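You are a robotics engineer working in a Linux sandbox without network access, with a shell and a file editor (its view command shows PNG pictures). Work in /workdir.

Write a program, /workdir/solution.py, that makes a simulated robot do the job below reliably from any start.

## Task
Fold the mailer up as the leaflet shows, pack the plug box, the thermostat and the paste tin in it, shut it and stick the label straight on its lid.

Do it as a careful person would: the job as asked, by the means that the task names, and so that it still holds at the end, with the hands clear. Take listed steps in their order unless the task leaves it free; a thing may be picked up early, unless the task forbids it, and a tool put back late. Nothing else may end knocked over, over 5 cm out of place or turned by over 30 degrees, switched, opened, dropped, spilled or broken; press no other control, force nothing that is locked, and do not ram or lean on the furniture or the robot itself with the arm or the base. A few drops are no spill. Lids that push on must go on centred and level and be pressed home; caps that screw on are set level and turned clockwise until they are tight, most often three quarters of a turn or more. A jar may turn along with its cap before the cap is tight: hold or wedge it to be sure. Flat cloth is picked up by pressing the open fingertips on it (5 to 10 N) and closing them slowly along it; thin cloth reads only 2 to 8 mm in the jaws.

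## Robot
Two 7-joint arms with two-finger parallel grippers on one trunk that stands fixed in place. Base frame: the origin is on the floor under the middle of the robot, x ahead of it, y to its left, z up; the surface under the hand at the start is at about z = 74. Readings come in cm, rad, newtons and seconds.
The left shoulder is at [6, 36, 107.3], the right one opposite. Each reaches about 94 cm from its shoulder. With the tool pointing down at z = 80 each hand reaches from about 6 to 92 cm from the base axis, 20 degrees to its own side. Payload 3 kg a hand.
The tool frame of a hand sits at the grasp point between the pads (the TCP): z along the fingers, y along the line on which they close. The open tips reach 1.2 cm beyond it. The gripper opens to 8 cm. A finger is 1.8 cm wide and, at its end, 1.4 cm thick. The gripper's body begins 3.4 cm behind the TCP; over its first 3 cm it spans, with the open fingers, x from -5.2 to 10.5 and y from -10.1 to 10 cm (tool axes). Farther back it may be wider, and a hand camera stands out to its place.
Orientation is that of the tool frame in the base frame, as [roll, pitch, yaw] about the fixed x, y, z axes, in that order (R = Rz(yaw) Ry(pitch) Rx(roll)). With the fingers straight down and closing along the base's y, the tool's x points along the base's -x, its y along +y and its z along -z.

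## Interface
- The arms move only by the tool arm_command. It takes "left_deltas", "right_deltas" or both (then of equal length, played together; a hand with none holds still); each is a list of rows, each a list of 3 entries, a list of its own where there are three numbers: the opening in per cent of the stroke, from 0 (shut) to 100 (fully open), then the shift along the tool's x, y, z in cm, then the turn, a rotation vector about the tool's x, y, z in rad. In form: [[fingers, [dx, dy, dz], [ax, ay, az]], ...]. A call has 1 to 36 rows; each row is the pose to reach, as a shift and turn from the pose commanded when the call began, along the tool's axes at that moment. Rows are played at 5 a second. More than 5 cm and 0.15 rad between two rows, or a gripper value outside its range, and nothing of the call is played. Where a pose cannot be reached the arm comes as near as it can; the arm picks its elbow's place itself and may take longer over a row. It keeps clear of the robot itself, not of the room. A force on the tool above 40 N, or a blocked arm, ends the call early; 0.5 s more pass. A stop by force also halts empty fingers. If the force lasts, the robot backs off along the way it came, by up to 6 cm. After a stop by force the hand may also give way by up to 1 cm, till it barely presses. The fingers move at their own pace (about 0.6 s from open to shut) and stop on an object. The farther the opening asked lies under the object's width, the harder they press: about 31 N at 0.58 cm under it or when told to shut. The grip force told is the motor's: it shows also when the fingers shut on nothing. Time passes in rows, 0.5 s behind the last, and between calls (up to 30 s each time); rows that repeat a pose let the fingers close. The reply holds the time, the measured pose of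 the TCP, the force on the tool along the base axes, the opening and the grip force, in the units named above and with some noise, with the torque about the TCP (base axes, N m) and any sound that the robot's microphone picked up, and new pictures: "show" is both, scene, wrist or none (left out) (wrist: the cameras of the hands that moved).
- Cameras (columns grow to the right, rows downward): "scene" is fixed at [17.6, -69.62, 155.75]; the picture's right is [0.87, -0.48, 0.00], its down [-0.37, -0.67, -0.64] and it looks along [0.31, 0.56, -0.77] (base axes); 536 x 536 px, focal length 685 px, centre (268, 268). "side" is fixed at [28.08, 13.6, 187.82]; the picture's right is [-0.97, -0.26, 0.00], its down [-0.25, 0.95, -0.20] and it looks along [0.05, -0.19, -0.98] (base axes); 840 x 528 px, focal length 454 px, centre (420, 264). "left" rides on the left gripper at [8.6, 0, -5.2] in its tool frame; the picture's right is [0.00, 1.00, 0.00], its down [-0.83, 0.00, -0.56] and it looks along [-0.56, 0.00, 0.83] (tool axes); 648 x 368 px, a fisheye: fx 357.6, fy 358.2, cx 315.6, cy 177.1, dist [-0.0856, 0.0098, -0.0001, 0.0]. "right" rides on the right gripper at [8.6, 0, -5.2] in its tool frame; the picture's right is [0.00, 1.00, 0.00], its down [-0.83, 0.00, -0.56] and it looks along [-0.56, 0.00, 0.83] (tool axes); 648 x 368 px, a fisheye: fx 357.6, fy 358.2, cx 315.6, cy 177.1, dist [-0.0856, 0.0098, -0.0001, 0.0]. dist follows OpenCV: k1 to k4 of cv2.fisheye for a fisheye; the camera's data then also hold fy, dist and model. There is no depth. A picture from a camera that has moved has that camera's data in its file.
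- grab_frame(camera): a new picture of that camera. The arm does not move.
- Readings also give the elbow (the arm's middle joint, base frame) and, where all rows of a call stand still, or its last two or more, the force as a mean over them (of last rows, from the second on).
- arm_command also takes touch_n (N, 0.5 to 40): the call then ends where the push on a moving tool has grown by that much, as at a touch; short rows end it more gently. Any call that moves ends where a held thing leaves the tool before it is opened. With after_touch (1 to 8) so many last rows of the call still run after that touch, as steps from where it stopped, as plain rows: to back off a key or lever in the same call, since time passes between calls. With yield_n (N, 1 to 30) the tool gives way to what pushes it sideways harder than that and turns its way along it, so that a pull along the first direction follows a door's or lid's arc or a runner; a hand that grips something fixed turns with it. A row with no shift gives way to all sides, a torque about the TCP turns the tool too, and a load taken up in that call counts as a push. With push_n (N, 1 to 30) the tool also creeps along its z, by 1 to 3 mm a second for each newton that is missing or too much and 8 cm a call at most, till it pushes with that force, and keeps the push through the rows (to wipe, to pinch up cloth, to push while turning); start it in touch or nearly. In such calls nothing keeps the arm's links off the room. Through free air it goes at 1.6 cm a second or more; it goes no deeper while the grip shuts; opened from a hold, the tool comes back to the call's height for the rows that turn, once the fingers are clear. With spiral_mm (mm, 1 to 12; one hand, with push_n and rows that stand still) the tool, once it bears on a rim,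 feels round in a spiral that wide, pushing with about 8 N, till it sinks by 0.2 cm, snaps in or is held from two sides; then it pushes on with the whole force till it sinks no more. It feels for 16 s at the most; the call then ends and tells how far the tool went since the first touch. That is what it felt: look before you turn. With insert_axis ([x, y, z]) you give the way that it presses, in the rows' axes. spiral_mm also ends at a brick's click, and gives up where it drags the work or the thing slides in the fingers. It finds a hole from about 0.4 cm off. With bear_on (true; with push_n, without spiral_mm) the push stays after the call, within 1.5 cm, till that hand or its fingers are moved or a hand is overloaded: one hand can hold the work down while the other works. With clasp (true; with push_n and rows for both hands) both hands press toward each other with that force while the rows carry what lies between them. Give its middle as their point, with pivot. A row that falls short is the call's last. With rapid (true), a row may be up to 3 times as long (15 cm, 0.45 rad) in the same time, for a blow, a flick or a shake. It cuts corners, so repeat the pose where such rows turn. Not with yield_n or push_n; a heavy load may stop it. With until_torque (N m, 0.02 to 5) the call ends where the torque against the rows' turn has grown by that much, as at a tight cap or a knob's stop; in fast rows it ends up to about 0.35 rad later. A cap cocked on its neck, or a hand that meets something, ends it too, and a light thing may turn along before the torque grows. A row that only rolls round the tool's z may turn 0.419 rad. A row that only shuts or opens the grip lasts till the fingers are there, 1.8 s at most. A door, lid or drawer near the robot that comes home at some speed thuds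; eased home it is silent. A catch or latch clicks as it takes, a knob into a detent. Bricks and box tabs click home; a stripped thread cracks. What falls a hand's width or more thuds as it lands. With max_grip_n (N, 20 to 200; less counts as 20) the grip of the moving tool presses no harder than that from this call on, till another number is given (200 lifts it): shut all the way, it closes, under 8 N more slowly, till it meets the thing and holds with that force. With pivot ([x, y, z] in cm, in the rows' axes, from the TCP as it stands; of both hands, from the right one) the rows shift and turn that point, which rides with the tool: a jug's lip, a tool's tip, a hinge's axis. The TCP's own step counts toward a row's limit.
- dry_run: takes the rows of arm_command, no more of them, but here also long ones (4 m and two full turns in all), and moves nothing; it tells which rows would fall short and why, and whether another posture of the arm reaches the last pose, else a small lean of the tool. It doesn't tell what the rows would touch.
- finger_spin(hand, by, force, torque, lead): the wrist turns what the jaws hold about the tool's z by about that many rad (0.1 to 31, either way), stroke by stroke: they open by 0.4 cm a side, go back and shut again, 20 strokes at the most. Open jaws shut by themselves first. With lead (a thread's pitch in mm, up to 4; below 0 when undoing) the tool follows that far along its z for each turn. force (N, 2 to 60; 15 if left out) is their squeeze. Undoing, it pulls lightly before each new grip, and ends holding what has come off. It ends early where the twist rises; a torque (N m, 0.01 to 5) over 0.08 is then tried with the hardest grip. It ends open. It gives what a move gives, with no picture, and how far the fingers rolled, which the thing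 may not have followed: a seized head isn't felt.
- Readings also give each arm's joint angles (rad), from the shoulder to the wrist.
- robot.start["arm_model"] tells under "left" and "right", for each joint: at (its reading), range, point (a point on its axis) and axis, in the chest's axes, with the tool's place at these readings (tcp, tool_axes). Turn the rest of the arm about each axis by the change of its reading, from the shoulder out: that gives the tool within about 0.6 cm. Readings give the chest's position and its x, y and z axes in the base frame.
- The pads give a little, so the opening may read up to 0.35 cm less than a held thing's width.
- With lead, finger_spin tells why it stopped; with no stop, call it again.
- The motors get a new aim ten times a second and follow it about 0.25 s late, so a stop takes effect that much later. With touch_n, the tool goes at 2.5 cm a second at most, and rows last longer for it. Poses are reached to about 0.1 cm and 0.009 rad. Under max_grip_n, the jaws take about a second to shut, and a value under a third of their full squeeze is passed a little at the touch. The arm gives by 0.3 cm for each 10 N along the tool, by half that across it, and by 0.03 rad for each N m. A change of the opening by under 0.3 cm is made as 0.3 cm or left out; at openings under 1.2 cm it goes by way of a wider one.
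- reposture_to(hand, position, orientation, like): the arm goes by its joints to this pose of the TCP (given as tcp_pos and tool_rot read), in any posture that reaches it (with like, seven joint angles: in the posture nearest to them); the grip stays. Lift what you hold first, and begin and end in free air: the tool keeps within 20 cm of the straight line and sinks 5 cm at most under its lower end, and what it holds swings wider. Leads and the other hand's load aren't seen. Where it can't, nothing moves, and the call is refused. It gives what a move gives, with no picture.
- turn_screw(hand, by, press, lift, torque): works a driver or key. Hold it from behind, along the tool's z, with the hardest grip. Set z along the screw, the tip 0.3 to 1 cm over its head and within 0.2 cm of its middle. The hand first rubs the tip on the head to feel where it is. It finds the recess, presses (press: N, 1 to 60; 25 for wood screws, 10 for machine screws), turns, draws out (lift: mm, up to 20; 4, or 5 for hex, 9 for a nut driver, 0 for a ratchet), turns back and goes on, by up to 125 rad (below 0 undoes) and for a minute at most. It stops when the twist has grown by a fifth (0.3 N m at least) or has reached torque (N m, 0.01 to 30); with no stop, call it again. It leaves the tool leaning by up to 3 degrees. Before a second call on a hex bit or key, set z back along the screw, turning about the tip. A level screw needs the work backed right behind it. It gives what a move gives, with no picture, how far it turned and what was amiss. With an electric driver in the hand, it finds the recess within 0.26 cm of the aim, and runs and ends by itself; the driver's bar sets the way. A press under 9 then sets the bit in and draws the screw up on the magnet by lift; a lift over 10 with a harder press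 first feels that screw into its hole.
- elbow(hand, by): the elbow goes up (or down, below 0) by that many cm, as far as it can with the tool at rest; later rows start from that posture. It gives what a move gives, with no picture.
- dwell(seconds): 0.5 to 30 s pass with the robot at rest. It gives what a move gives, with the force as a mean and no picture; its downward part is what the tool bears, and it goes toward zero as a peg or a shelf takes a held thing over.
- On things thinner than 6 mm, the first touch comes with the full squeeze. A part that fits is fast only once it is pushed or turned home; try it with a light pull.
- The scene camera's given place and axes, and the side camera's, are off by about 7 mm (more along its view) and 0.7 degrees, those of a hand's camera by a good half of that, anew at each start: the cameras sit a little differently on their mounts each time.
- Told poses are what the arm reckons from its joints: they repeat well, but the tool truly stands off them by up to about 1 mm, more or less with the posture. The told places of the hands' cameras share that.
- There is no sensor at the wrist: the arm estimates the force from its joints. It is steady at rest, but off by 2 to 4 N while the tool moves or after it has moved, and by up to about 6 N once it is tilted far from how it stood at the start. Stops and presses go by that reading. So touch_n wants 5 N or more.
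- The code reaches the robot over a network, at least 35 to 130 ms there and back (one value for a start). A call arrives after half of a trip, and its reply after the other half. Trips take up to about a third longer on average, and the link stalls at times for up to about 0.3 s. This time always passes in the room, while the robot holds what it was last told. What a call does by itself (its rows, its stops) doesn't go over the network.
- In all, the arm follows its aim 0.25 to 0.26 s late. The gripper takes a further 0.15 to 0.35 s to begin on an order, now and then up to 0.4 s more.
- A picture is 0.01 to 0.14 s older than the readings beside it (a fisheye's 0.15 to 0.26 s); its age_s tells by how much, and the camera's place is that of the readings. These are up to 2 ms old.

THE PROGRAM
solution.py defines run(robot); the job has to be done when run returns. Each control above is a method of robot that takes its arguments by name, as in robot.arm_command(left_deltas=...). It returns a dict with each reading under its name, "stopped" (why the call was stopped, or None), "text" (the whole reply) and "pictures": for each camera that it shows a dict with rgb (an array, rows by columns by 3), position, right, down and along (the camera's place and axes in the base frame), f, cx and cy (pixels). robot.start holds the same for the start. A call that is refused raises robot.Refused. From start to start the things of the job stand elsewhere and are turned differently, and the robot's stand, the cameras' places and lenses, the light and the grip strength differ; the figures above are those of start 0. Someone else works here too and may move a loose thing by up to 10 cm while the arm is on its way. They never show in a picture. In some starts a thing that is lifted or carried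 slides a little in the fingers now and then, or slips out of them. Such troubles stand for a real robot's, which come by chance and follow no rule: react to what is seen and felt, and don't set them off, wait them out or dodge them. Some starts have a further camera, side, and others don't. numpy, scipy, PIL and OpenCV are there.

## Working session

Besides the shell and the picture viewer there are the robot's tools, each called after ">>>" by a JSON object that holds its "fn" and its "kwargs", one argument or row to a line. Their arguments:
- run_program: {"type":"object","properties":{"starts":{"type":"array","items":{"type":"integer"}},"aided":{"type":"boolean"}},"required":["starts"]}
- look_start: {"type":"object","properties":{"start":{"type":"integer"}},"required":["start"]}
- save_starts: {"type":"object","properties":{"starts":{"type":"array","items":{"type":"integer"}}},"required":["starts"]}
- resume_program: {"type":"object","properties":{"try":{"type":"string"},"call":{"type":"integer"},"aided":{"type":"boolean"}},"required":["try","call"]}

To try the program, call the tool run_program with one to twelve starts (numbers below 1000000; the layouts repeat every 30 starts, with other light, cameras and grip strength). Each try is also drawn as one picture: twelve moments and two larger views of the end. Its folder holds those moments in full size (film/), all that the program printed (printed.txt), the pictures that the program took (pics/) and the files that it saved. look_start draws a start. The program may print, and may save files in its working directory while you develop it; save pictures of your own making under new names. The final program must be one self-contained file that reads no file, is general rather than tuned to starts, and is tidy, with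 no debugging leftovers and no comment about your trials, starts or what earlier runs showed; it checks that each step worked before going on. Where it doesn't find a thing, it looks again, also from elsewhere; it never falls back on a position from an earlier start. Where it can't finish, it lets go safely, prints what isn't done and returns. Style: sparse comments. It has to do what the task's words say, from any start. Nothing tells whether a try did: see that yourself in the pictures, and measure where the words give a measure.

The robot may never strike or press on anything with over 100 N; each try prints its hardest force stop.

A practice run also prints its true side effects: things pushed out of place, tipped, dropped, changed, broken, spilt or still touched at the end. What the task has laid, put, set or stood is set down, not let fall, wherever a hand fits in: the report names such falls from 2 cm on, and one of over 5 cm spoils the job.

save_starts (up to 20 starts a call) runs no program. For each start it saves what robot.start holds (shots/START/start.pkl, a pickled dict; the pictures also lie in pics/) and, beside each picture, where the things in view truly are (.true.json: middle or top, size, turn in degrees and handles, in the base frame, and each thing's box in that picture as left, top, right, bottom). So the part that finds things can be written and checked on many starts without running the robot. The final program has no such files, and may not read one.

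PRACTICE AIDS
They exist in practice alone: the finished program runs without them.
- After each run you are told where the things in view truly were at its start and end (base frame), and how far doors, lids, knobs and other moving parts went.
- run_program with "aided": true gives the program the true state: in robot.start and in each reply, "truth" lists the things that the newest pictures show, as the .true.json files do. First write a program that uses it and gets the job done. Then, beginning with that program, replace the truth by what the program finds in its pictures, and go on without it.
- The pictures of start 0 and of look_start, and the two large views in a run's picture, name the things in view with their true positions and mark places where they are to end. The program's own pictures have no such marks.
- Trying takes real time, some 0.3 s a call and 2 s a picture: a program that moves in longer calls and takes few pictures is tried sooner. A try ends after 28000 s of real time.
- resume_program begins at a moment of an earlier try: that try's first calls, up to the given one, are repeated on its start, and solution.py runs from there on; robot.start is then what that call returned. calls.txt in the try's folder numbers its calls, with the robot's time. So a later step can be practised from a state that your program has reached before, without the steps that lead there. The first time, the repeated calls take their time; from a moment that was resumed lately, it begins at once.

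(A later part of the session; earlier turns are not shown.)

```bash
cd /workdir && cat src/a_core.py src/b_rig.py
```

```text
"""Folds a roll-end mailer, packs it, shuts it and labels it. Lengths in cm, fold angles in degrees."""
import re
from itertools import product

import cv2
import numpy as np
from scipy.spatial import cKDTree
from scipy.spatial.transform import Rotation

TABLE = 74.0
TIP = 1.22
HANDS = ('left', 'right')
OTHER = {'left': 'right', 'right': 'left'}
SIDE = {'left': -1, 'right': 1}
EX, EY, EZ = np.eye(3)


class Failed(Exception):
    pass


# ---------------------------------------------------------------- geometry

def vec(*a):
    return np.array(a, float)


def unit(v):
    return np.asarray(v, float) / np.linalg.norm(v)


def sin(deg):
    return np.sin(np.radians(deg))


def cos(deg):
    return np.cos(np.radians(deg))


def wrap(deg, period=360):
    return (deg + period / 2) % period - period / 2


def span(a, b, step):
    return np.linspace(a, b, max(1, int(np.ceil(abs(b - a) / step))) + 1)


def rotvec(T):
    return Rotation.from_matrix(T[:3, :3]).as_rotvec()


def shift(*p):
    T = np.eye(4)
    T[:3, 3] = np.hstack(p)
    return T


def turn(axis, deg, about=(0, 0, 0)):
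    T = np.eye(4)
    T[:3, :3] = cv2.Rodrigues(unit(axis) * np.radians(deg))[0]
    T[:3, 3] = about - T[:3, :3] @ about
    return T


def inv(T):
    out = np.eye(4)
    out[:3, :3] = T[:3, :3].T
    out[:3, 3] = -T[:3, :3].T @ T[:3, 3]
    return out


def apply(T, points):
    return np.asarray(points, float) @ T[:3, :3].T + T[:3, 3]


def on_table(x, y, yaw):
    return shift(x, y, TABLE) @ turn(EZ, yaw)


def yaw_of(T):
    return np.degrees(np.arctan2(T[1, 0], T[0, 0]))


def tool(point, z, x, at=(0, 0, 0)):
    """The tool pose with these z and x axes that puts its own point `at` on `point`."""
    z = unit(z)
    x = unit(x - z * np.dot(x, z))
    T = np.eye(4)
    T[:3, :3] = np.column_stack([x, np.cross(z, x), z])
    T[:3, 3] = point - T[:3, :3] @ at
    return T


def between(A, B, step=4.0, angle=8.0):
    """Poses on the straight way from A (left out) to B."""
    r, d = rotvec(inv(A) @ B), B[:3, 3] - A[:3, 3]
    n = max(1, int(np.ceil(max(np.linalg.norm(d) / step, np.degrees(np.linalg.norm(r)) / angle) - 1e-6)))
    out = []
    for k in range(1, n + 1):
        T = shift(d * k / n) @ A
        T[:3, :3] = A[:3, :3] @ cv2.Rodrigues(r * k / n)[0]
        out.append(T)
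    return out


def mirrored(T, s):
    """A tool pose for the mailer's right side (s = 1) or its mirror image on the left (s = -1)."""
    return np.diag([s, 1, 1, 1.0]) @ T @ np.diag([1, s, 1, 1.0])


# ---------------------------------------------------------------- the mailer
# Its frame: origin on the table under the floor's middle, x along the walls with the ears, y toward the lid.

CARD = 0.3
HALF_X, HALF_Y, WALL, LID, TUCK = 9.33, 6.15, 6.5, 11.98, 5.87


def _panels():
    def both(half):
        return half + [(-x, y) for x, y in half[::-1]]

    ear = [(9, 6.5), (14.7, 6.7), (14.7, 10.9), (12.2, 12.25), (9, 12.4)]
    wing = [(8.22, 13), (9.7, 13.4), (11.2, 14.5), (12.6, 16.1), (13.8, 18.15), (13.8, 22.05), (8.22, 24.02)]
    table = {
        'floor': (None, (0, 0), EX, both([(HALF_X, -HALF_Y), (HALF_X, HALF_Y)])),
        'front': ('floor', (0, -HALF_Y), -EX, both([(9, -12.65), (9, -HALF_Y)])),
        'back': ('floor', (0, HALF_Y), EX, both([(9, HALF_Y), (9, 12.65)])),
        'lid': ('back', (0, 12.65), EX, both([(8.22, 12.65), (8.22, 24.63)])),
        'tuck': ('lid', (0, 24.63), EX, both([(7.72, 24.63), (7.7, 28.7), (7.15, 29.95), (5.8, 30.6)])),
    }
    for side, s in SIDE.items():
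        for name, parent, x, outline in (
                ('front ear', 'front', 9, [(x, -y) for x, y in ear]),
                ('back ear', 'back', 9, ear),
                ('wing', 'lid', 8.22, wing),
                ('outer', 'floor', HALF_X, [(HALF_X, -6.2), (15.83, -6.2), (15.83, 6.2), (HALF_X, 6.2)]),
                ('top', side + ' outer', 15.83, [(15.83, -5.9), (16.52, -5.8), (16.52, 5.8), (15.83, 5.9)]),
                ('inner', side + ' top', 16.52, [(16.52, -5.8), (22.95, -5.5), (22.95, 5.5), (16.52, 5.8)])):
            table[f'{side} {name}'] = (parent, (s * x, 0), -s * EY, [(s * x, y) for x, y in outline])
    return {name: (parent, vec(*hinge, CARD / 2), axis, np.array([(x, y, CARD / 2) for x, y in outline]))
            for name, (parent, hinge, axis, outline) in table.items()}


PANELS = _panels()


def panel_frames(folds):
    """For each panel the motion that takes it from the flat blank to its folded place."""
    frames = {None: np.eye(4)}
    for name, (parent, hinge, axis, _) in PANELS.items():
        frames[name] = frames[parent] @ turn(axis, folds.get(name, 0), hinge)
    del frames[None]
    return frames


# ---------------------------------------------------------------- the arms

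class Arm:
    """Kinematics of one arm, to tell beforehand which ways it can go."""

    def __init__(self, start, hand):
        model = start['arm_model'][hand]
        chest = shift(start['chest position'])
        chest[:3, :3] = np.array(start['chest axes']).T
        self.q0 = np.array(model['at'])
        self.low, self.high = np.array(model['range']).T
        self.points = apply(chest, model['point'])
        self.axes = np.array(model['axis']) @ chest[:3, :3].T
        self.tool0 = chest @ shift(model['tcp'])
        self.tool0[:3, :3] = chest[:3, :3] @ np.array(model['tool_axes']).T
        self.inward = SIDE[hand] * np.sign(self.axes[5, 1])

    def forward(self, q):
        T, points, axes = np.eye(4), np.empty((7, 3)), np.empty((7, 3))
        for i in range(7):
            points[i], axes[i] = apply(T, self.points[i]), T[:3, :3] @ self.axes[i]
            T = T @ turn(self.axes[i], np.degrees(q[i] - self.q0[i]), self.points[i])
        return T @ self.tool0, points, axes

    def solve(self, goal, q):
        """Joint angles near q that reach the goal, or None. Like the robot, it favours a high elbow."""
        low, high = self.low + 0.04, self.high - 0.04
        for k in range(25):
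            T, points, axes = self.forward(q)
            error = np.r_[(goal[:3, 3] - T[:3, 3]) / 30, rotvec(goal @ inv(T))]
            if k and np.abs(error).max() < 0.002:
                return q
            ease = np.eye(7)[2] * np.clip(-0.3 * q[2], -0.1, 0.1) * (k == 0)
            J = np.vstack([np.cross(axes, T[:3, 3] - points).T / 30, axes.T])
            free = np.ones(7)
            for _ in range(2):
                Jf = J * free
                step = ease + Jf.T @ np.linalg.solve(Jf @ Jf.T + 1e-3 * np.eye(6), error - J @ ease)
                free = free * ~((q + step < low) | (q + step > high))
            q = np.clip(q + step * min(1, 0.3 / (np.abs(step).max() + 1e-9)), low, high)
        return None

    def follow(self, poses, q):
        """Joint angles along a dense way, or None."""
        out = []
        for T in poses:
            q = self.solve(T, q)
            if q is None:
                return None
            out.append(q)
        return out

    def balls(self, q):
        """Spheres (x, y, z, r) round the arm, from the elbow to the flange."""
        T, points, axes = self.forward(q)
        elbow, wrist, cover = points[3], points[4], axes[5] * self.inward
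        ahead = unit(np.sign(axes[4] @ (wrist - elbow)) * axes[4])
        out = [(*elbow, 8.5), (*(elbow + points[1]) / 2, 8)]
        out += [(*(wrist - ahead * d), 6.2) for d in (0, 20, 26, 32, 38)]
        out += [(*(wrist - ahead * d + cover * c), 5) for d, c in ((0, 7.5), (7, 8), (14, 6.5), (20, 4))]
        out += [(*apply(T, (0, 0, -d)), 5) for d in (13, 17, 21, 25)]
        return np.array(out)


def hand_boxes(opening):
    """Boxes (low corner, high corner) round the gripper in its tool frame; the fingers come first."""
    g = opening / 25
    fingers = [((-0.9, g, -0.55), (0.9, g + 1.45, TIP)), ((-1.05, g, -1.5), (1.05, g + 2.05, -0.55)),
               ((-1.05, g, -3.4), (1.05, g + 2.65, -1.5))]
    fingers += [((a[0], -b[1], a[2]), (b[0], -a[1], b[2])) for a, b in fingers]
    return np.array(fingers + [((-2, -10.2, -5), (2, 10.2, -3.4)), ((-3.1, -10.2, -10.4), (3.1, 10.2, -5)),
                               ((-5.2, -1.5, -9), (-2, 1.5, -5.3)), ((7, -1.4, -7.6), (10.5, 1.4, -4)),
                               ((3, -0.7, -9.6), (7.5, 0.7, -6.6))])


def box_points(boxes, gap):
    out = []
    for low, high in boxes:
        grid = np.stack(np.meshgrid(*[span(a, b, gap) for a, b in zip(low, high)]), -1).reshape(-1, 3)
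        out.append(grid[((grid == low) | (grid == high)).any(1)])
    return np.vstack(out)


def box_distance(points, boxes):
    """Signed distance of each point from the nearest box."""
    d = np.maximum(boxes[:, 0] - points[:, None], points[:, None] - boxes[:, 1])
    return (np.linalg.norm(np.maximum(d, 0), axis=2) + np.minimum(d.max(2), 0)).min(1)


def leaning(azimuth, lean, spin):
    """The tool's turn when it leans toward that azimuth; at spin 0 its camera is on top."""
    d = vec(cos(azimuth), sin(azimuth), 0)
    return tool(vec(0, 0, 0), -d * sin(lean) - EZ * cos(lean), -d * cos(lean) + EZ * sin(lean)) @ turn(EZ, spin)


def outer_face(name, gap=0.25):
    outline = PANELS[name][3][:, :2].astype(np.float32)
    grid = np.stack(np.meshgrid(*map(span, outline.min(0), outline.max(0), (gap, gap))), -1).reshape(-1, 2)
    return np.array([(x, y, 0) for x, y in grid if cv2.pointPolygonTest(outline, (float(x), float(y)), True) > -0.01])


FACES = {name: outer_face(name) for name in PANELS}


def against(R, name, point, folds):
    """The tool, turned by R, with its shut fingers just touching a panel's outer face, their tip over that point."""
    F = panel_frames(folds)[name]
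    face, fingers = apply(F, FACES[name]), hand_boxes(0)[:6]
    T = shift(apply(F, (*point, -7))) @ R @ shift(0, 0, -TIP)
    for _ in range(16):
        T = shift(F[:3, 2] * box_distance(apply(inv(T), face), fingers).min()) @ T
    return T


# ---------------------------------------------------------------- moving

class Stopped(Failed):
    pass


def upright(T):
    """The nearest pose with the fingers straight down."""
    axis = np.cross(T[:3, 2], -EZ)
    if np.linalg.norm(axis) < 1e-4:
        return T.copy()
    return turn(axis, np.degrees(np.arccos(np.clip(-T[2, 2], -1, 1))), T[:3, 3]) @ T


def raised(T, z):
    return shift(0, 0, max(0, z - T[2, 3])) @ T


def back_off(T, d):
    return T @ shift(0, 0, -d)


def dense(start, poses, step=4.0, angle=7.5):
    out = [start]
    for T in poses:
        out += between(out[-1], T, step, angle)
    return out[1:]


class Rig:
    """The robot with absolute poses (4 x 4, base frame) in place of its relative rows."""

    def __init__(self, robot):
        self.robot, self.reply = robot, robot.start
        self.arms = {h: Arm(robot.start, h) for h in HANDS}
        self.aim = {h: self.pose(h) for h in HANDS}
        self.strained, self.heard = set(), ''
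        self.opening = {h: 100.0 if self.width(h) > 7.5 else 12.5 * self.width(h) for h in HANDS}

    def pose(self, hand):
        T = shift(self.reply[hand + '_tcp_pos'])
        T[:3, :3] = Rotation.from_euler('xyz', self.reply[hand + '_tool_rot']).as_matrix()
        return T

    def joints(self, hand):
        return np.array(self.reply[hand + '_joint angles'])

    def width(self, hand):
        return self.reply[hand + '_grip_width']

    def force(self, hand):
        return np.array(self.reply[hand + '_wrist_force'])

    def picture(self, camera):
        return self.robot.grab_frame(camera=camera)['pictures'][camera]

    def wait(self, seconds):
        self.reply = self.robot.dwell(seconds=seconds)

    def play(self, rows, **options):
        """Plays rows (pose, opening) of one hand or both, in as few calls as may be."""
        count = max(map(len, rows.values()))
        rows = {h: r + r[-1:] * (count - len(r)) for h, r in rows.items()}
        done = 0
        while done < count:
            local = {h: [(inv(self.aim[h]) @ T, g) for T, g in r[done:done + 36]] for h, r in rows.items()}
            n = min(next((i for i, (D, _) in enumerate(r) if i and np.trace(D) < 1.8), len(r)) for r in local.values())
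            deltas = {h + '_deltas': [[float(g), D[:3, 3].tolist(), rotvec(D).tolist()] for D, g in r[:n]]
                      for h, r in local.items()}
            self.reply = self.robot.arm_command(**deltas, **options)
            self.heard += ''.join(re.findall('heard:.*', self.reply['text']))
            relaxed = re.search(r'row (\d+) \((\w+) hand\): the held thing left', self.reply['stopped'] or '')
            if relaxed and self.width(relaxed[2]) > CARD / 2:
                done += min(n, max(1, int(relaxed[1]) - 1))
                self.aim = {h: self.pose(h) for h in HANDS}
                rows = {h: self.rows(h, r[min(done, count - 1):]) for h, r in rows.items()}
                return self.play(rows, **options)
            done += n
            for h, r in rows.items():
                self.aim[h], self.opening[h] = r[done - 1]
            short = next((line for line in self.reply['text'].splitlines() if 'short' in line), None)
            if 'push_n' in options:
                self.strained |= set(rows)
            if self.reply['stopped'] or short or 'push_n' in options:
                for h in HANDS if self.reply['stopped'] else rows:
                    self.aim[h] = self.pose(h)
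            if self.reply['stopped'] or short:
                raise Stopped(self.reply['stopped'] or short)

    def rows(self, hand, way, step=4.0, angle=7.5):
        """A way is a list of poses or of (pose, opening); the opening changes evenly toward each."""
        out = [(self.aim[hand], self.opening[hand])]
        for goal in way:
            T0, g0 = out[-1]
            T, g = goal if isinstance(goal, tuple) else (goal, g0)
            poses = between(T0, T, step, angle)
            out += [(P, g0 + (g - g0) * (k + 1) / len(poses)) for k, P in enumerate(poses)]
        return out[1:]

    def go(self, hand, way, step=4.0, angle=7.5, **options):
        self.play({hand: self.rows(hand, way, step, angle)}, **options)

    def touch(self, hand, way, step, force=5):
        """Goes along the way till the hand meets something, and tells whether it did."""
        try:
            self.go(hand, way, step, touch_n=force)
        except Stopped as stop:
            if 'changed by' not in str(stop):
                raise
            return True
        return False

    def push(self, hand, way, force, direction, step=4.0, **options):
        self.go(hand, way, step, push_n=force, insert_axis=(direction @ self.aim[hand][:3, :3]).tolist(), **options)

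    def insist(self, action):
        """Repeats a move that a brief jolt has stopped."""
        for _ in range(3):
            try:
                return action()
            except Stopped:
                pass
        return action()

    def grip(self, hand, opening, **options):
        self.play({hand: [(self.aim[hand], opening)] * 3}, **options)

    def settle(self, hand, T, tolerance=0.03):
        """Takes out what the arm's own control leaves of the way to a pose."""
        for _ in range(4):
            error = T[:3, 3] - self.pose(hand)[:3, 3]
            if np.abs(error).max() < tolerance:
                return
            self.go(hand, [shift(np.clip(0.9 * error, -0.3, 0.3)) @ self.aim[hand]], step=0.15)

    def bear(self, hand, force):
        """Presses straight down, and keeps pressing while the other hand works."""
        self.insist(lambda: self.push(hand, [self.aim[hand]] * 10, force, -EZ, bear_on=True))

    def relax(self, hand):
        """Lifts a hand that has pressed: only in free air does its reading tell where the robot is aiming it."""
        if hand in self.strained:
            self.go(hand, [shift(0, 0, 3) @ self.aim[hand]], step=1)
            self.aim[hand] = self.pose(hand)
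            self.strained.remove(hand)

    def route(self, hand, way, height, start=None):
        """A way over `height` to the first pose from which the arm can go on through the rest, and its joints."""
        T0, q0 = start or (self.aim[hand], self.joints(hand))
        A, B = upright(raised(T0, height)), upright(raised(way[0], height))
        near = wrap(yaw_of(B) - yaw_of(A))
        for cut, swing in product((0, 0.25), (near, near - 360 * np.sign(near))):
            over = [shift(t * (B[:3, 3] - A[:3, 3])) @ turn(EZ, t * swing, A[:3, 3]) @ A for t in span(cut, 1 - cut, 0.25)]
            ends = [raised(T, min(height, T[2, 3] + 8, TABLE + 18 if cut else height)) for T in (T0, way[0])]
            lead = ends[:1] + over + ends[1:] + way[:1]
            joints = self.arms[hand].follow(dense(T0, lead + list(way[1:]), 8, 15), q0)
            if joints is not None:
                return lead, joints
        return None

    def travel(self, hand, way, height, opening=None):
        """Goes to the first pose of a way, in a posture that suits the rest of it."""
        self.relax(hand)
        found = self.route(hand, way, height)
        if found is None:
            raise Failed(f'the {hand} arm cannot reach there')
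        lead = found[0]
        self.go(hand, lead[:1] + [(T, self.opening[hand] if opening is None else opening) for T in lead[1:]], step=4.8)

    def rest(self, hand):
        """Takes a hand up and out of the other's way."""
        self.travel(hand, [tool(vec(42, -42 * SIDE[hand], TABLE + 34), -EZ, -EX)], TABLE + 30)
```

```bash
cd /workdir && cat src/c_eye.py
```

```text
# ---------------------------------------------------------------- seeing

CAMERA = tool(vec(8.6, 0, -5.2), vec(-0.56, 0, 0.83), EY)
BALL = np.array([unit(p) for p in box_points([((-1, -1, -1), (1, 1, 1))], 1)])


def viewpoint(target, azimuth, tilt, distance):
    """The tool pose from which its camera looks down on the target, tilted that far toward the azimuth."""
    d = vec(cos(azimuth), sin(azimuth), 0)
    along = -d * sin(tilt) - EZ * cos(tilt)
    return tool(target - distance * along, along, np.cross(-d, along)) @ inv(CAMERA)


def nudge(x):
    T = shift(x[:3])
    T[:3, :3] = cv2.Rodrigues(np.radians(x[3:]))[0]
    return T


def ramp(values, low, high):
    return np.clip((values - low) / (high - low), 0, 1)


def slab(outline, low, high):
    return np.vstack([np.c_[outline[:, :2], np.full(len(outline), z)] for z in (low, high)])


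SLABS = {name: slab(panel[3], 0, CARD) for name, panel in PANELS.items()}


def mailer_solids(box, folds):
    return [apply(box @ F, SLABS[name]) for name, F in panel_frames(folds).items()]


class Camera:
    """What is learnt of a hand's camera: how it sits on its mount, and the colour it gives the table."""

    def __init__(self):
        self.mount, self.table = np.eye(4), None


class View:
    """A picture from a hand's camera. `blocks` are convex solids that may hide what lies behind them."""

    def __init__(self, picture, camera, blocks):
        self.lens, self.camera, self.blocks = picture, camera, blocks
        self.told = shift(picture['position'])
        self.told[:3, :3] = np.column_stack([picture[axis] for axis in ('right', 'down', 'along')])
        self.log = np.log(cv2.GaussianBlur(np.float32(picture['rgb']), (0, 0), 0.8) + 8)
        self.clear = np.float32(picture['rgb'].max(2) > 1)
        for block in blocks:
            near = self.local(block)
            if near[:, 2].max() > 1:
                corners = near[cv2.convexHull(self.flat(near), returnPoints=False)[:, 0]]
                corners[:, 2] = np.maximum(corners[:, 2], 1)
                rim = np.linspace(corners, np.roll(corners, -1, 0), 8, axis=1).reshape(-1, 3)
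                cv2.fillPoly(self.clear, [np.int32(self.pixels(rim))], 0)
        self.clear = cv2.erode(self.clear, np.ones((9, 9), np.uint8), borderValue=0)

    def local(self, points):
        return apply(inv(self.told @ self.camera.mount), points)

    @staticmethod
    def flat(local):
        return np.float32(local[:, :2] / np.maximum(local[:, 2:], 1))

    def pixels(self, local):
        c, r = self.lens, np.hypot(local[..., 0], local[..., 1]) + 1e-9
        t = np.minimum(np.arctan2(r, local[..., 2]), 1.5)
        scale = t * np.polyval([*c['dist'][::-1], 1], t * t) / r
        return np.stack([c['cx'] + c['f'] * scale * local[..., 0], c['cy'] + c['fy'] * scale * local[..., 1]], -1) - 0.5

    def project(self, points):
        return self.pixels(self.local(points))

    @staticmethod
    def sample(image, pixels):
        return cv2.remap(image, np.float32(pixels), None, cv2.INTER_LINEAR)

    def plan(self, image, grid):
        """The image at these points of the room, and which of them it shows."""
        pixels = self.project(grid)
        return self.sample(image, pixels), self.sample(self.clear, pixels) > 0.99

    def tint(self):
        """Log colours against those of the table."""
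        return self.log - self.camera.table

    def card(self):
        red, green, blue = cv2.split(self.tint())
        return ramp(red - blue, 0.05, 0.4) * ramp(red - green, 0, 0.06)

    def outline(self, solids, gap=0.5):
        """Points on the silhouette of convex solids, each as two of their corners and a share of the way between."""
        flat = self.flat(self.local(np.vstack(solids)))
        first = np.cumsum([0] + [len(s) for s in solids])
        hulls = [a + cv2.convexHull(flat[a:b], returnPoints=False)[:, 0] for a, b in zip(first, first[1:])]
        i, j = np.hstack(hulls), np.hstack([np.roll(h, -1) for h in hulls])
        count = np.int32(np.linalg.norm(flat[j] - flat[i], axis=1) * 30 / gap + 0.5)
        share = np.hstack([(np.arange(n) + 0.5) / n for n in count if n])
        i, j = np.repeat(i, count), np.repeat(j, count)
        along = flat[j] - flat[i]
        outward = along[:, ::-1] * (1, -1) / np.linalg.norm(along, axis=1)[:, None]
        free = np.ones(len(i), bool)
        for reach in (0.003, 0.015):
            probe = flat[i] + share[:, None] * along + reach * outward
            for h in hulls:
                side, offset = np.roll(flat[h], -1, 0) - flat[h], probe[:, None] - flat[h]
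                free &= (side[:, 0] * offset[..., 1] - side[:, 1] * offset[..., 0]).min(1) < 0
        return i[free], j[free], share[free, None]

    def edges(self, image, solids, reach):
        """Where the image steps down near the solids' silhouette: the points, their normals and the steps' places."""
        i, j, share = self.outline(solids)
        corners = np.vstack(solids)
        points = corners[i] + share * (corners[j] - corners[i])
        pixels = self.project(points)
        along = self.project(points + 0.01 * (corners[j] - corners[i])) - pixels
        along /= np.linalg.norm(along, axis=1)[:, None] + 1e-12
        normal = along[:, ::-1] * (1, -1)
        offsets = np.arange(-reach - 4, reach + 5)
        lines = pixels[:, None] + offsets[:, None] * normal[:, None]
        profile = np.mean([self.sample(image, lines + k * along[:, None]) for k in (-2, 0, 2)], 0)
        seen = self.sample(self.clear, lines).min(1) > 0.99
        windows = np.lib.stride_tricks.sliding_window_view(profile, 9, axis=1)
        steps = windows @ vec(1, 1, 1, 1, 0, -1, -1, -1, -1) / 4
        best = (steps - 0.2 * np.abs(offsets[4:-4]) / reach).argmax(1)
        window = windows[np.arange(len(best)), best]
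        high, low = window[:, :2].mean(1), window[:, -2:].mean(1)
        fine = ramp(window, low[:, None], np.maximum(high, low + 0.1)[:, None]).sum(1) - 4.5
        found = seen & (high - low > 0.4)
        place = (pixels * normal).sum(1) + offsets[4 + best] + fine
        return (i[found], j[found], share[found], normal[found], place[found]), seen.sum()


def fit(views, images, model, start, spread, reaches=(14, 8, 4, 3)):
    """Fits the numbers of a model, which gives convex solids, to its edges in the views.

    Returns them, their standard errors and the share of the silhouette that was found in its place."""
    x = start = np.array(start, float)
    for reach in reaches:
        solids = model(x)
        marks, seen = zip(*(view.edges(image, solids, reach) for view, image in zip(views, images)))

        def misses(x):
            corners = np.vstack(model(x))
            return np.hstack([(view.project(corners[i] + share * (corners[j] - corners[i])) * normal).sum(1) - place
                              for view, (i, j, share, normal, place) in zip(views, marks)])

        for _ in range(3):
            miss = misses(x)
            J = np.column_stack([misses(x + 0.01 * step) - miss for step in np.eye(len(x))]) / 0.01
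            for _ in range(4):
                weight = 0.2 / (1 + (miss / (0.3 * reach)) ** 2)
                H = J.T @ (J * weight[:, None]) + np.diag(np.power(spread, -2.0))
                step = -np.linalg.solve(H, J.T @ (weight * miss) + (x - start) / np.square(spread))
                x, miss = x + step, miss + J @ step
    return x, np.sqrt(np.diag(np.linalg.inv(H))), (np.abs(misses(x)) < 2).sum() / max(1, sum(seen))


def table_grid(low, high, z, pitch):
    xs, ys = np.meshgrid(np.arange(low[0], high[0], pitch), np.arange(low[1], high[1], pitch), indexing='ij')
    return np.stack([xs, ys, np.full_like(xs, TABLE + z)], -1)


def mosaic(views, images, grid):
    """The mean of what the views show at these points, and how many of them show each."""
    plans = [view.plan(image, grid) for view, image in zip(views, images)]
    count = np.sum([seen for _, seen in plans], 0)
    total = np.sum([(plan.T * seen.T).T for plan, seen in plans], 0)
    return np.float32((total.T / np.maximum(count, 1).T).T), count


def stencil(polygons, yaw, radius, pitch):
    n = int(radius / pitch)
    out = np.zeros((2 * n + 1, 2 * n + 1), np.uint8)
    for polygon in polygons:
        points = apply(turn(EZ, yaw), polygon)[:, 1::-1] / pitch + n
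        cv2.fillConvexPoly(out, np.int32(np.round(points * 16)), 1, shift=4)
    return np.float32(out)


def best_match(layers, stencils, yaws, grid):
    """The score and the pose at which the stencils, a function of the yaw, best match these layers of a plan."""
    best = -np.inf, None
    for yaw in yaws:
        score = sum(cv2.filter2D(layer, -1, pattern, borderType=cv2.BORDER_CONSTANT)
                    for layer, pattern in zip(layers, stencils(yaw)))
        k = np.unravel_index(score.argmax(), score.shape)
        if score[k] > best[0]:
            best = score[k], on_table(*grid[k][:2], yaw)
    return best


def learn_table_colour(view):
    """The table is the commonest colour where the things lie, once the brown card is left out."""
    plan, seen = view.plan(view.log, table_grid((47, -45), (75, 52), 0, 0.5))
    colours = plan[seen]
    colours = colours[colours[:, 1] > np.median(colours[:, 1]) - 0.4]
    warmth = colours[:, 0] - colours[:, 2]
    view.camera.table = np.median(colours[np.abs(warmth - np.percentile(warmth, 25)) < 0.06], 0)


def spot_blank(views):
    """The flat blank's pose, roughly, wherever it lies."""
    grid = table_grid((15, -45), (95, 55), CARD, 0.5)
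    card, count = mosaic(views, [view.card() for view in views], grid)
    middle = vec(0, 8, 0)

    def stencils(yaw):
        inside = stencil([panel[3] - middle for panel in PANELS.values()], yaw, 30, 0.5)
        return [(2 * inside - cv2.dilate(inside, np.ones((11, 11)))) / inside.sum()]

    score, pose = best_match([np.float32((2 * card - 1) * (count > 0))], stencils, range(0, 360, 4), grid)
    return pose @ shift(-middle), score


def calibrate(views, box):
    """Finds the flat blank's pose together with the way that the cameras sit on their mounts."""
    cameras = list(dict.fromkeys(view.camera for view in views))

    def model(x):
        for camera, numbers in zip(cameras, x[3:].reshape(-1, 6)):
            camera.mount = nudge(numbers)
        return mailer_solids(on_table(*x[:3]), {})

    start = np.r_[box[:2, 3], yaw_of(box), np.zeros(6 * len(cameras))]
    spread = np.r_[3, 3, 10, np.full(6 * len(cameras), 0.4)]
    x, _, share = fit(views, [view.card() for view in views], model, start, spread, (20, 12, 6, 3, 3))
    return on_table(*x[:3]), share


def table_edges(views):
    """The x of the table's near edge and the y of its left one, by its dark rim."""
    grid = table_grid((20, -45), (70, 85), 0, 0.2)
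    light, count = mosaic(views, [view.tint()[..., 1] for view in views], grid)
    light = np.ma.array(light, mask=count == 0)
    ahead = np.ma.median(light[:, :480], 1).filled(-9)
    rim = np.minimum(ahead[:-12], ahead[12:]) - np.where(ahead > -9, ahead, 9)[6:-6]
    near = 6 + rim[:160].argmax()
    across = np.ma.median(light[near + 15:near + 90], 0).filled(-9)
    left = 440 + np.argmax(across[440:] < across[430:-10] - 0.4)
    return grid[near, 0, 0] - 0.5, grid[0, left, 1] + 0.8
```

```bash
cd /workdir && sed -n 1,330p src/d_job.py
```

```text
# ---------------------------------------------------------------- tool poses, for the mailer's right side

def pinch(hand, x=7.4, lean=10):
    """The tool pose that holds the flat front wall by its edge, in the mailer's frame."""
    return mirrored(tool(vec(x, -HALF_Y - 5.9, CARD / 2), vec(-sin(lean), cos(lean), 0), EX), SIDE[hand])


def front_at(angle):
    return turn(-EX, angle, PANELS['front'][1])


def presser(x, y, azimuth):
    """Fingertips on the flat card, the hand leaning over toward its camera."""
    d = vec(cos(azimuth), sin(azimuth), 0)
    return tool(vec(x, y, CARD), -d * sin(20) - EZ * cos(20), d, at=(0.9, 0, TIP))


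def fork(x, y, z, lean, opening, finger=1):
    """Fingers side by side along x, leaning outward, with the end of the outer (1) or inner (-1) pad at that point."""
    return tool(vec(x, y, z), vec(-sin(lean), 0, -cos(lean)), -EY, at=(0, -finger * opening / 25, TIP)), opening


def scoop(hinge, length, y, angle, lean, opening, swing=0, lap=1.3):
    """The fork with its outer pad under the edge of a panel that stands at this angle."""
    edge = vec(hinge, y, CARD / 2) + length * vec(cos(angle), 0, sin(angle)) + CARD / 2 * vec(sin(angle), 0, -cos(angle))
    along = max(angle, 90 - lean)
    tip = edge - lap * vec(cos(along), 0, sin(along))
    return turn(EZ, swing, tip) @ fork(*tip, lean, opening)[0], opening


def side_scoop(angle, y=0):
    return scoop(HALF_X, 13.57, y, angle, np.interp(angle, (60, 88), (40, 30)), np.interp(angle, (60, 88), (100, 55)))


def ear_scoop(angle):
    return scoop(9, 5.7, 9.4, angle, np.interp(angle, (50, 139), (40, 20)), np.interp(angle, (50, 110), (100, 40)),
                 np.interp(angle, (30, 80), (12, 0)))


def curl(finger, y, keys):
    """The fork's way with one fingertip on the inner wall, through keys of the three folds, lean, opening, reach and aside."""
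    keys, way = np.array(keys, float), []
    for t in span(0, len(keys) - 1, 1 / 6):
        outer, top, inner, lean, opening, reach, aside = (np.interp(t, range(len(keys)), k) for k in keys.T)
        F = panel_frames({'right outer': outer, 'right top': top, 'right inner': inner})['right inner']
        pad = apply(F, (16.52 + reach, y, 0))
        pad -= F[:3, 2] * max(0, 1.45 * finger * vec(cos(lean), 0, -sin(lean)) @ F[:3, 2])
        way.append((turn(EZ, aside, pad) @ turn(EX, aside, pad) @ fork(*pad, lean, opening, finger)[0], opening))
    return way


def back_ear_pinch(angle):
    """The tool on the back ear while the back wall stands at this angle."""
    F = panel_frames({'back': angle, 'right back ear': np.interp(angle, (40, 70), (82, 92))})['right back ear']
    lean, normal = max(30 - angle, -13), F[:3, 2]
    z = vec(0, -sin(lean), -cos(lean))
    z -= normal * (z @ normal)
    return tool(apply(F, (13.0, 11.0, CARD / 2)), z, np.cross(normal, z)), 0


def lid_part(name, lid=0, wing=0, tuck=0):
    return panel_frames({'back': 89, 'lid': lid, 'right wing': wing, 'tuck': tuck})[name]


def with_pad(R, side, corner, point, opening):
    """The tool, turned by R, with a corner at the end of one pad (the one toward `side`) at that point."""
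    at = (corner, np.sign(R[:3, 1] @ side) * opening / 25, TIP)
    return tool(point, R[:3, 2], R[:3, 0], at=at), opening


def wing_pinch(angle):
    return lid_part('right wing', wing=angle) @ tool(vec(12.4, 21.3, CARD / 2), vec(-sin(20), -cos(20), 0), EX), 0


def wing_push(angle):
    point = apply(lid_part('right wing', wing=angle), (np.interp(angle, (100, 135), (11.1, 12.8)), 20.5, 0))
    return with_pad(wing_pinch(np.interp(angle, (100, 135), (100, 92)))[0], EX, -0.9, point, 70)


def tuck_pinch(lid, tuck):
    return lid_part('tuck', lid, tuck=tuck) @ tool(vec(4.5, 28.3, CARD / 2), vec(-sin(10), -cos(10), 0), EX), 0


def tuck_press(lid, tuck):
    """The tuck flap's edge in the corner between the palm and the front finger."""
    R = turn(EX, np.clip(lid + tuck - 90, 0, 15)) @ tool(vec(0, 0, 0), -EZ, EX)
    return tool(apply(lid_part('tuck', lid, tuck=tuck), (4.5, 30.5, 0)), R[:3, 2], EX, at=(0, 4.1, -3.4)), 100


def lid_back(lid):
    """The open fork with its rear fingertip on the lid."""
    R = turn(EX, min(lid + 3, 10)) @ tool(vec(0, 0, 0), -EZ, EX)
    return with_pad(R, EY, 0, apply(lid_part('lid', lid), (2.5, 22.3, 0)), 100)


def lid_front(lid, tuck):
    """The fork astride the lid's front edge, one fingertip on the lid and one on the tuck flap."""
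    R = turn(EX, 10) @ tool(vec(0, 0, 0), -EZ, EX)
    F, point = lid_part('lid', lid), apply(lid_part('tuck', lid, tuck=tuck), (2.5, 28.1, 0))
    gap = (F[:3, 3] - point) @ F[:3, 2] / (-R[:3, 1] @ F[:3, 2])
    return with_pad(R, -EY, 0, point, 12.5 * gap)


def through(pose, keys, parts=5):
    keys = np.array(keys, float)
    return [pose(*(np.interp(t, range(len(keys)), k) for k in keys.T)) for t in span(0, len(keys) - 1, 1 / parts)]


ITEMS = {'plug box': (2.2, 4.5, 0, -3.2, 0.3, 1.15), 'paste tin': (2.9, 4.85, 10, 3.0, 2.0, 1.1),
         'thermostat': (3.05, 5.1, 0, 1.5, -2.85, 0.25)}


# ---------------------------------------------------------------- making room

FREE_DEPTH, OVERHANG = 46, 3.5
MIDDLE = vec(0, 6.5, 0)
FEEDER = np.array([((-6, -3.3, -7.5), (6, 8.5, 0)), ((-4.2, -5.9, -1), (4.2, 0, 0.2))])
BLANK = np.vstack([outer_face(name, 1.5) for name in PANELS])
HAND = box_points([*hand_boxes(100), ((-4.2, -4.2, -29), (4.2, 4.2, -10.4))], 2)


def blank_at(x, y, yaw):
    return on_table(x, y, yaw) @ shift(-MIDDLE)


def blank_place(box):
    return np.r_[apply(box, MIDDLE)[:2], yaw_of(box)]


def blank_way(first, last, step, angle):
    count = max(np.linalg.norm((last - first)[:2]) / step, abs(last[2] - first[2]) / angle)
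    return np.linspace(first, last, int(count) + 2)[1:]


def gap_to_feeder(label, points):
    return box_distance(apply(inv(label), points), FEEDER).min()


def swept_beside(box, hand):
    """Points of the room that a hand takes up while it gets under the flaps on its side."""
    poses = [shift(3, 0, 0) @ side_scoop(9.5, y)[0] for y in (-1, 0)] + [shift(3, 0, 0) @ ear_scoop(23)[0], side_scoop(30)[0]]
    return np.vstack([apply(box @ mirrored(T, SIDE[hand]), HAND) for T in poses])


def footprint(name, place, fingers=False):
    """Circles (x, y, r) that cover an item and, if asked, the open fingers beside it."""
    circles = [(0, y, 2.6) for y in ((-3.2, 0, 3.2) if name == 'plug box' else (0,))] + [(x, 0, 1.2) for x in (-4.8, 4.8)] * fingers
    return np.array([(*apply(place, (x, y, 0))[:2], r) for x, y, r in circles])


def work_place(near, label):
    """Where the mailer is folded: square to the robot, with room for the right hand beside the feeder."""
    x = min(near + 15, max(52, near + 10))
    for y in range(7, 31):
        box = on_table(x, y, -90)
        if gap_to_feeder(label, np.vstack([swept_beside(box, 'right'), apply(box, BLANK)])) > 2:
            return box
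    raise Failed('no room to fold the mailer')


def drag_plan(box, near, y, label):
    """Places (x, y, yaw) by way of which the blank gets its front wall over the table's edge without hitting anything."""
    first = blank_place(box)
    turned = wrap(-90 - first[2])
    margin = min(1.5, gap_to_feeder(label, apply(box, BLANK)) - 0.2)
    depth = max(near + FREE_DEPTH, apply(box, BLANK)[:, 0].max() + 0.2)
    x = near + HALF_Y + WALL - OVERHANG + MIDDLE[1]
    plans = []
    for aside in range(0, 20, 2):
        for swing in (turned, turned - 360 * np.sign(turned)):
            last = vec(x, y + aside, first[2] + swing)
            clear = np.r_[x + 1, last[1], first[2]]
            for stops in ([], [clear], [np.r_[first[0], first[1] + 6, first[2]], clear]):
                plans.append((aside + abs(swing) / 12 + 2 * len(stops), [first] + stops + [last]))
    for _, stops in sorted(plans, key=lambda plan: plan[0]):
        legs = list(zip(stops, stops[1:]))
        swept = np.vstack([apply(blank_at(*p), BLANK) for leg in legs for p in blank_way(*leg, 2, 5)])
        if swept[:, 0].max() < depth and gap_to_feeder(label, swept) > margin:
            return [p for leg in legs for p in blank_way(*leg, 24, 45)], swept
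    raise Failed('no room to turn the blank')


def drag_holds(first, last, label):
    """Choices of where both hands press on the blank, in its frame, to drag it from one place to another."""
    across = turn(EZ, -(first[2] + last[2]) / 2)[:3, 1]
    along = np.cross(across, EZ)
    ring = 1.8 * np.array([vec(cos(a), sin(a), 0) for a in range(0, 360, 45)])
    for a, b in sorted(((a, b) for a in range(-2, 14) for b in range(-8, 9, 2)), key=lambda ab: np.hypot(*ab)):
        points = {h: MIDDLE + (a - 12.2 * SIDE[h]) * across + b * along for h in HANDS}
        holds = {h: tool(points[h], -EZ, -SIDE[h] * across, at=(0, 0, TIP)) for h in HANDS}
        on_card = all(np.linalg.norm(BLANK - p, axis=1).min() < 1 for h in HANDS for p in points[h] + ring)
        if on_card and all(gap_to_feeder(label, apply(blank_at(*p) @ holds['right'], HAND)) > 1.5
                           for p in np.linspace(first, last, 6)):
            yield holds


# ---------------------------------------------------------------- the job

class Job:
    def __init__(self, robot):
        self.rig = Rig(robot)
        self.cameras = {hand: Camera() for hand in HANDS}
        self.box, self.folds = np.eye(4), {}
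        self.holder = self.grasp = self.near = self.left = self.label = None
        self.items = {}

    def view(self, hand):
        rig = self.rig
        rig.wait(0.5)
        blocks = []
        for h in HANDS:
            boxes = hand_boxes(12.5 * rig.width(h)) + vec(-0.25, 0.25)[:, None]
            blocks += [apply(rig.pose(h), box_points([b], 99)) for b in (boxes[:7] if h == hand else boxes)]
        blocks += [ball[:3] + ball[3] * BALL for ball in rig.arms[OTHER[hand]].balls(rig.joints(OTHER[hand]))]
        return View(rig.picture(hand), self.cameras[hand], blocks)

    def look(self, hand, target, azimuth, tilt, distance, height=100):
        """A view of the target; the azimuth is counted from ahead toward the hand's own side."""
        for aim in ((azimuth, tilt), ((azimuth + 180) / 2, tilt + 10), (180, 34)):
            pose = viewpoint(target, -SIDE[hand] * aim[0], aim[1], distance)
            if self.rig.route(hand, [pose], height):
                break
        self.rig.travel(hand, [pose], height)
        return self.view(hand)

    def survey(self):
        """Finds the table's edges and the blank, and learns from several views of it how the cameras sit."""
        wide = {h: self.look(h, vec(55, y, TABLE), 180, 15, 52) for h, y in (('left', 34), ('right', -20))}
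        for view in wide.values():
            learn_table_colour(view)
        box, _ = spot_blank(wide.values())
        target = np.clip(apply(box, MIDDLE), (50, -2, 0), (60, 10, TABLE))
        views = []
        for hand in HANDS:
            self.rig.rest(OTHER[hand])
            views += [self.look(hand, target, *aim) for aim in ((50, 20, 38), (130, 25, 46), (215, 15, 42))]
        self.rig.rest('right')
        self.box, share = calibrate(views, spot_blank(views)[0])
        if share < 0.6:
            raise Failed('the flat blank was not found')
        self.near, self.left = table_edges(list(wide.values()))
        self.find_things(wide, views)

    def locate_blank(self, views):
        box, _ = spot_blank(views)
        x, _, share = fit(views, [view.card() for view in views], lambda x: mailer_solids(on_table(*x), {}),
                          np.r_[box[:2, 3], yaw_of(box)], (3, 3, 10))
        if share < 0.6:
            raise Failed('the flat blank was not found')
        self.box = on_table(*x)

    def item_gap(self, name, place):
        """The room that is left between an item at this place, with the fingers beside it, and the other items."""
        gaps = [99]
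        for other, T in self.items.items():
            if other != name:
                for A, B in ((footprint(name, place, True), footprint(other, T)),
                             (footprint(name, place), footprint(other, T, other == 'plug box'))):
                    gaps.append((np.linalg.norm(A[:, None, :2] - B[:, :2], axis=2) - A[:, 2:] - B[:, 2]).min())
        return min(gaps)

    def make_room(self, swept):
        """Sets aside the items that are in the way of these points."""
        swept = cKDTree(swept[swept[:, 2] < TABLE + 5.5, :2])
        spots = [on_table(x, y, -90) for x in np.arange(self.near + 7, 83) for y in np.arange(self.left - 5, 25, -1)
                 if np.hypot(x - 6, y - 36) < 76]

        def clear(name, place):
            circles = footprint(name, place)
            return (swept.query(circles[:, :2])[0] - circles[:, 2]).min()

        for _ in range(6):
            due = [name for name in ITEMS if clear(name, self.items[name]) < 1.5]
            if self.item_gap('plug box', self.items['plug box']) < 0.3:
                due = sorted(list(ITEMS)[1:], key=lambda name: np.linalg.norm((self.items[name] - self.items['plug box'])[:2, 3]))
            if not due:
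                return
            name, here = due[0], self.items[due[0]][:2, 3]
            for place in sorted(spots, key=lambda T: np.linalg.norm(T[:2, 3] - here) - 1.2 * T[1, 3]):
                if clear(name, place) > 2.5 and self.item_gap(name, place) > 1:
                    self.park(name, place)
                    break
            else:
                raise Failed(f'no room for the {name}')

    def drag(self, last):
        """Slides the flat blank to a place under the fingertips of both hands, and looks where it came to lie."""
        rig, first = self.rig, blank_place(self.box)
        first[2] = last[2] + wrap(first[2] - last[2])
        way = [blank_at(*p) for p in [first, *blank_way(first, last, 1.2, 3)]]
        for holds in drag_holds(first, last, self.label):
            ways = {h: [shift(0, 0, 12) @ way[0] @ holds[h]] + [B @ holds[h] for B in way] for h in HANDS}
            if all(rig.route(h, ways[h], 86) for h in HANDS):
                break
        else:
            raise Failed('the blank is out of reach')
        for hand in sorted(HANDS, key=lambda h: SIDE[h] * (ways[h][0] - rig.aim[h])[1, 3]):
            rig.travel(hand, ways[hand], 86, 0)
        for z, step in ((0.7, 2), (-0.1, 0.12)):
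            rig.play({h: rig.rows(h, [shift(0, 0, z) @ ways[h][1]], step) for h in HANDS})
        rig.play({h: [(shift(0, 0, -0.1) @ T, 0) for T in ways[h][1:]] for h in HANDS})
        rig.play({h: rig.rows(h, [shift(0, 0, 2) @ rig.aim[h], shift(0, -5 * SIDE[h], 22) @ rig.aim[h]]) for h in HANDS})
        self.locate_blank([self.view(h) for h in HANDS])

    def lay_out(self):
        """Clears the work place and brings the blank there, its front wall jutting out over the table's edge."""
        place = work_place(self.near, self.label)
        stops, swept = drag_plan(self.box, self.near, place[1, 3], self.label)
        self.make_room(np.vstack([swept, swept_beside(place, 'left'), apply(place, BLANK)]))
        self.rig.rest('left')
        for stop in stops[:-1]:
            self.drag(stop)
            self.note('leg')
        for _ in range(4):
            self.drag(stops[-1])
            self.note('last')
            miss = blank_place(self.box) - stops[-1]
            if abs(self.near - apply(self.box, (7, -HALF_Y - WALL, 0))[0] - OVERHANG) < 1.3 and abs(wrap(miss[2])) < 8:
                return place
        raise Failed('the blank would not slide to the edge')

    def hold_down(self, hand, T, force, opening):
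        rig = self.rig
        rig.travel(hand, [shift(0, 0, 5) @ T, T], 90, opening)
        rig.go(hand, [shift(0, 0, 0.6) @ T], step=1.5)
        rig.insist(lambda: rig.go(hand, [shift(0, 0, -0.15) @ T], step=0.08))
        rig.bear(hand, force)
```

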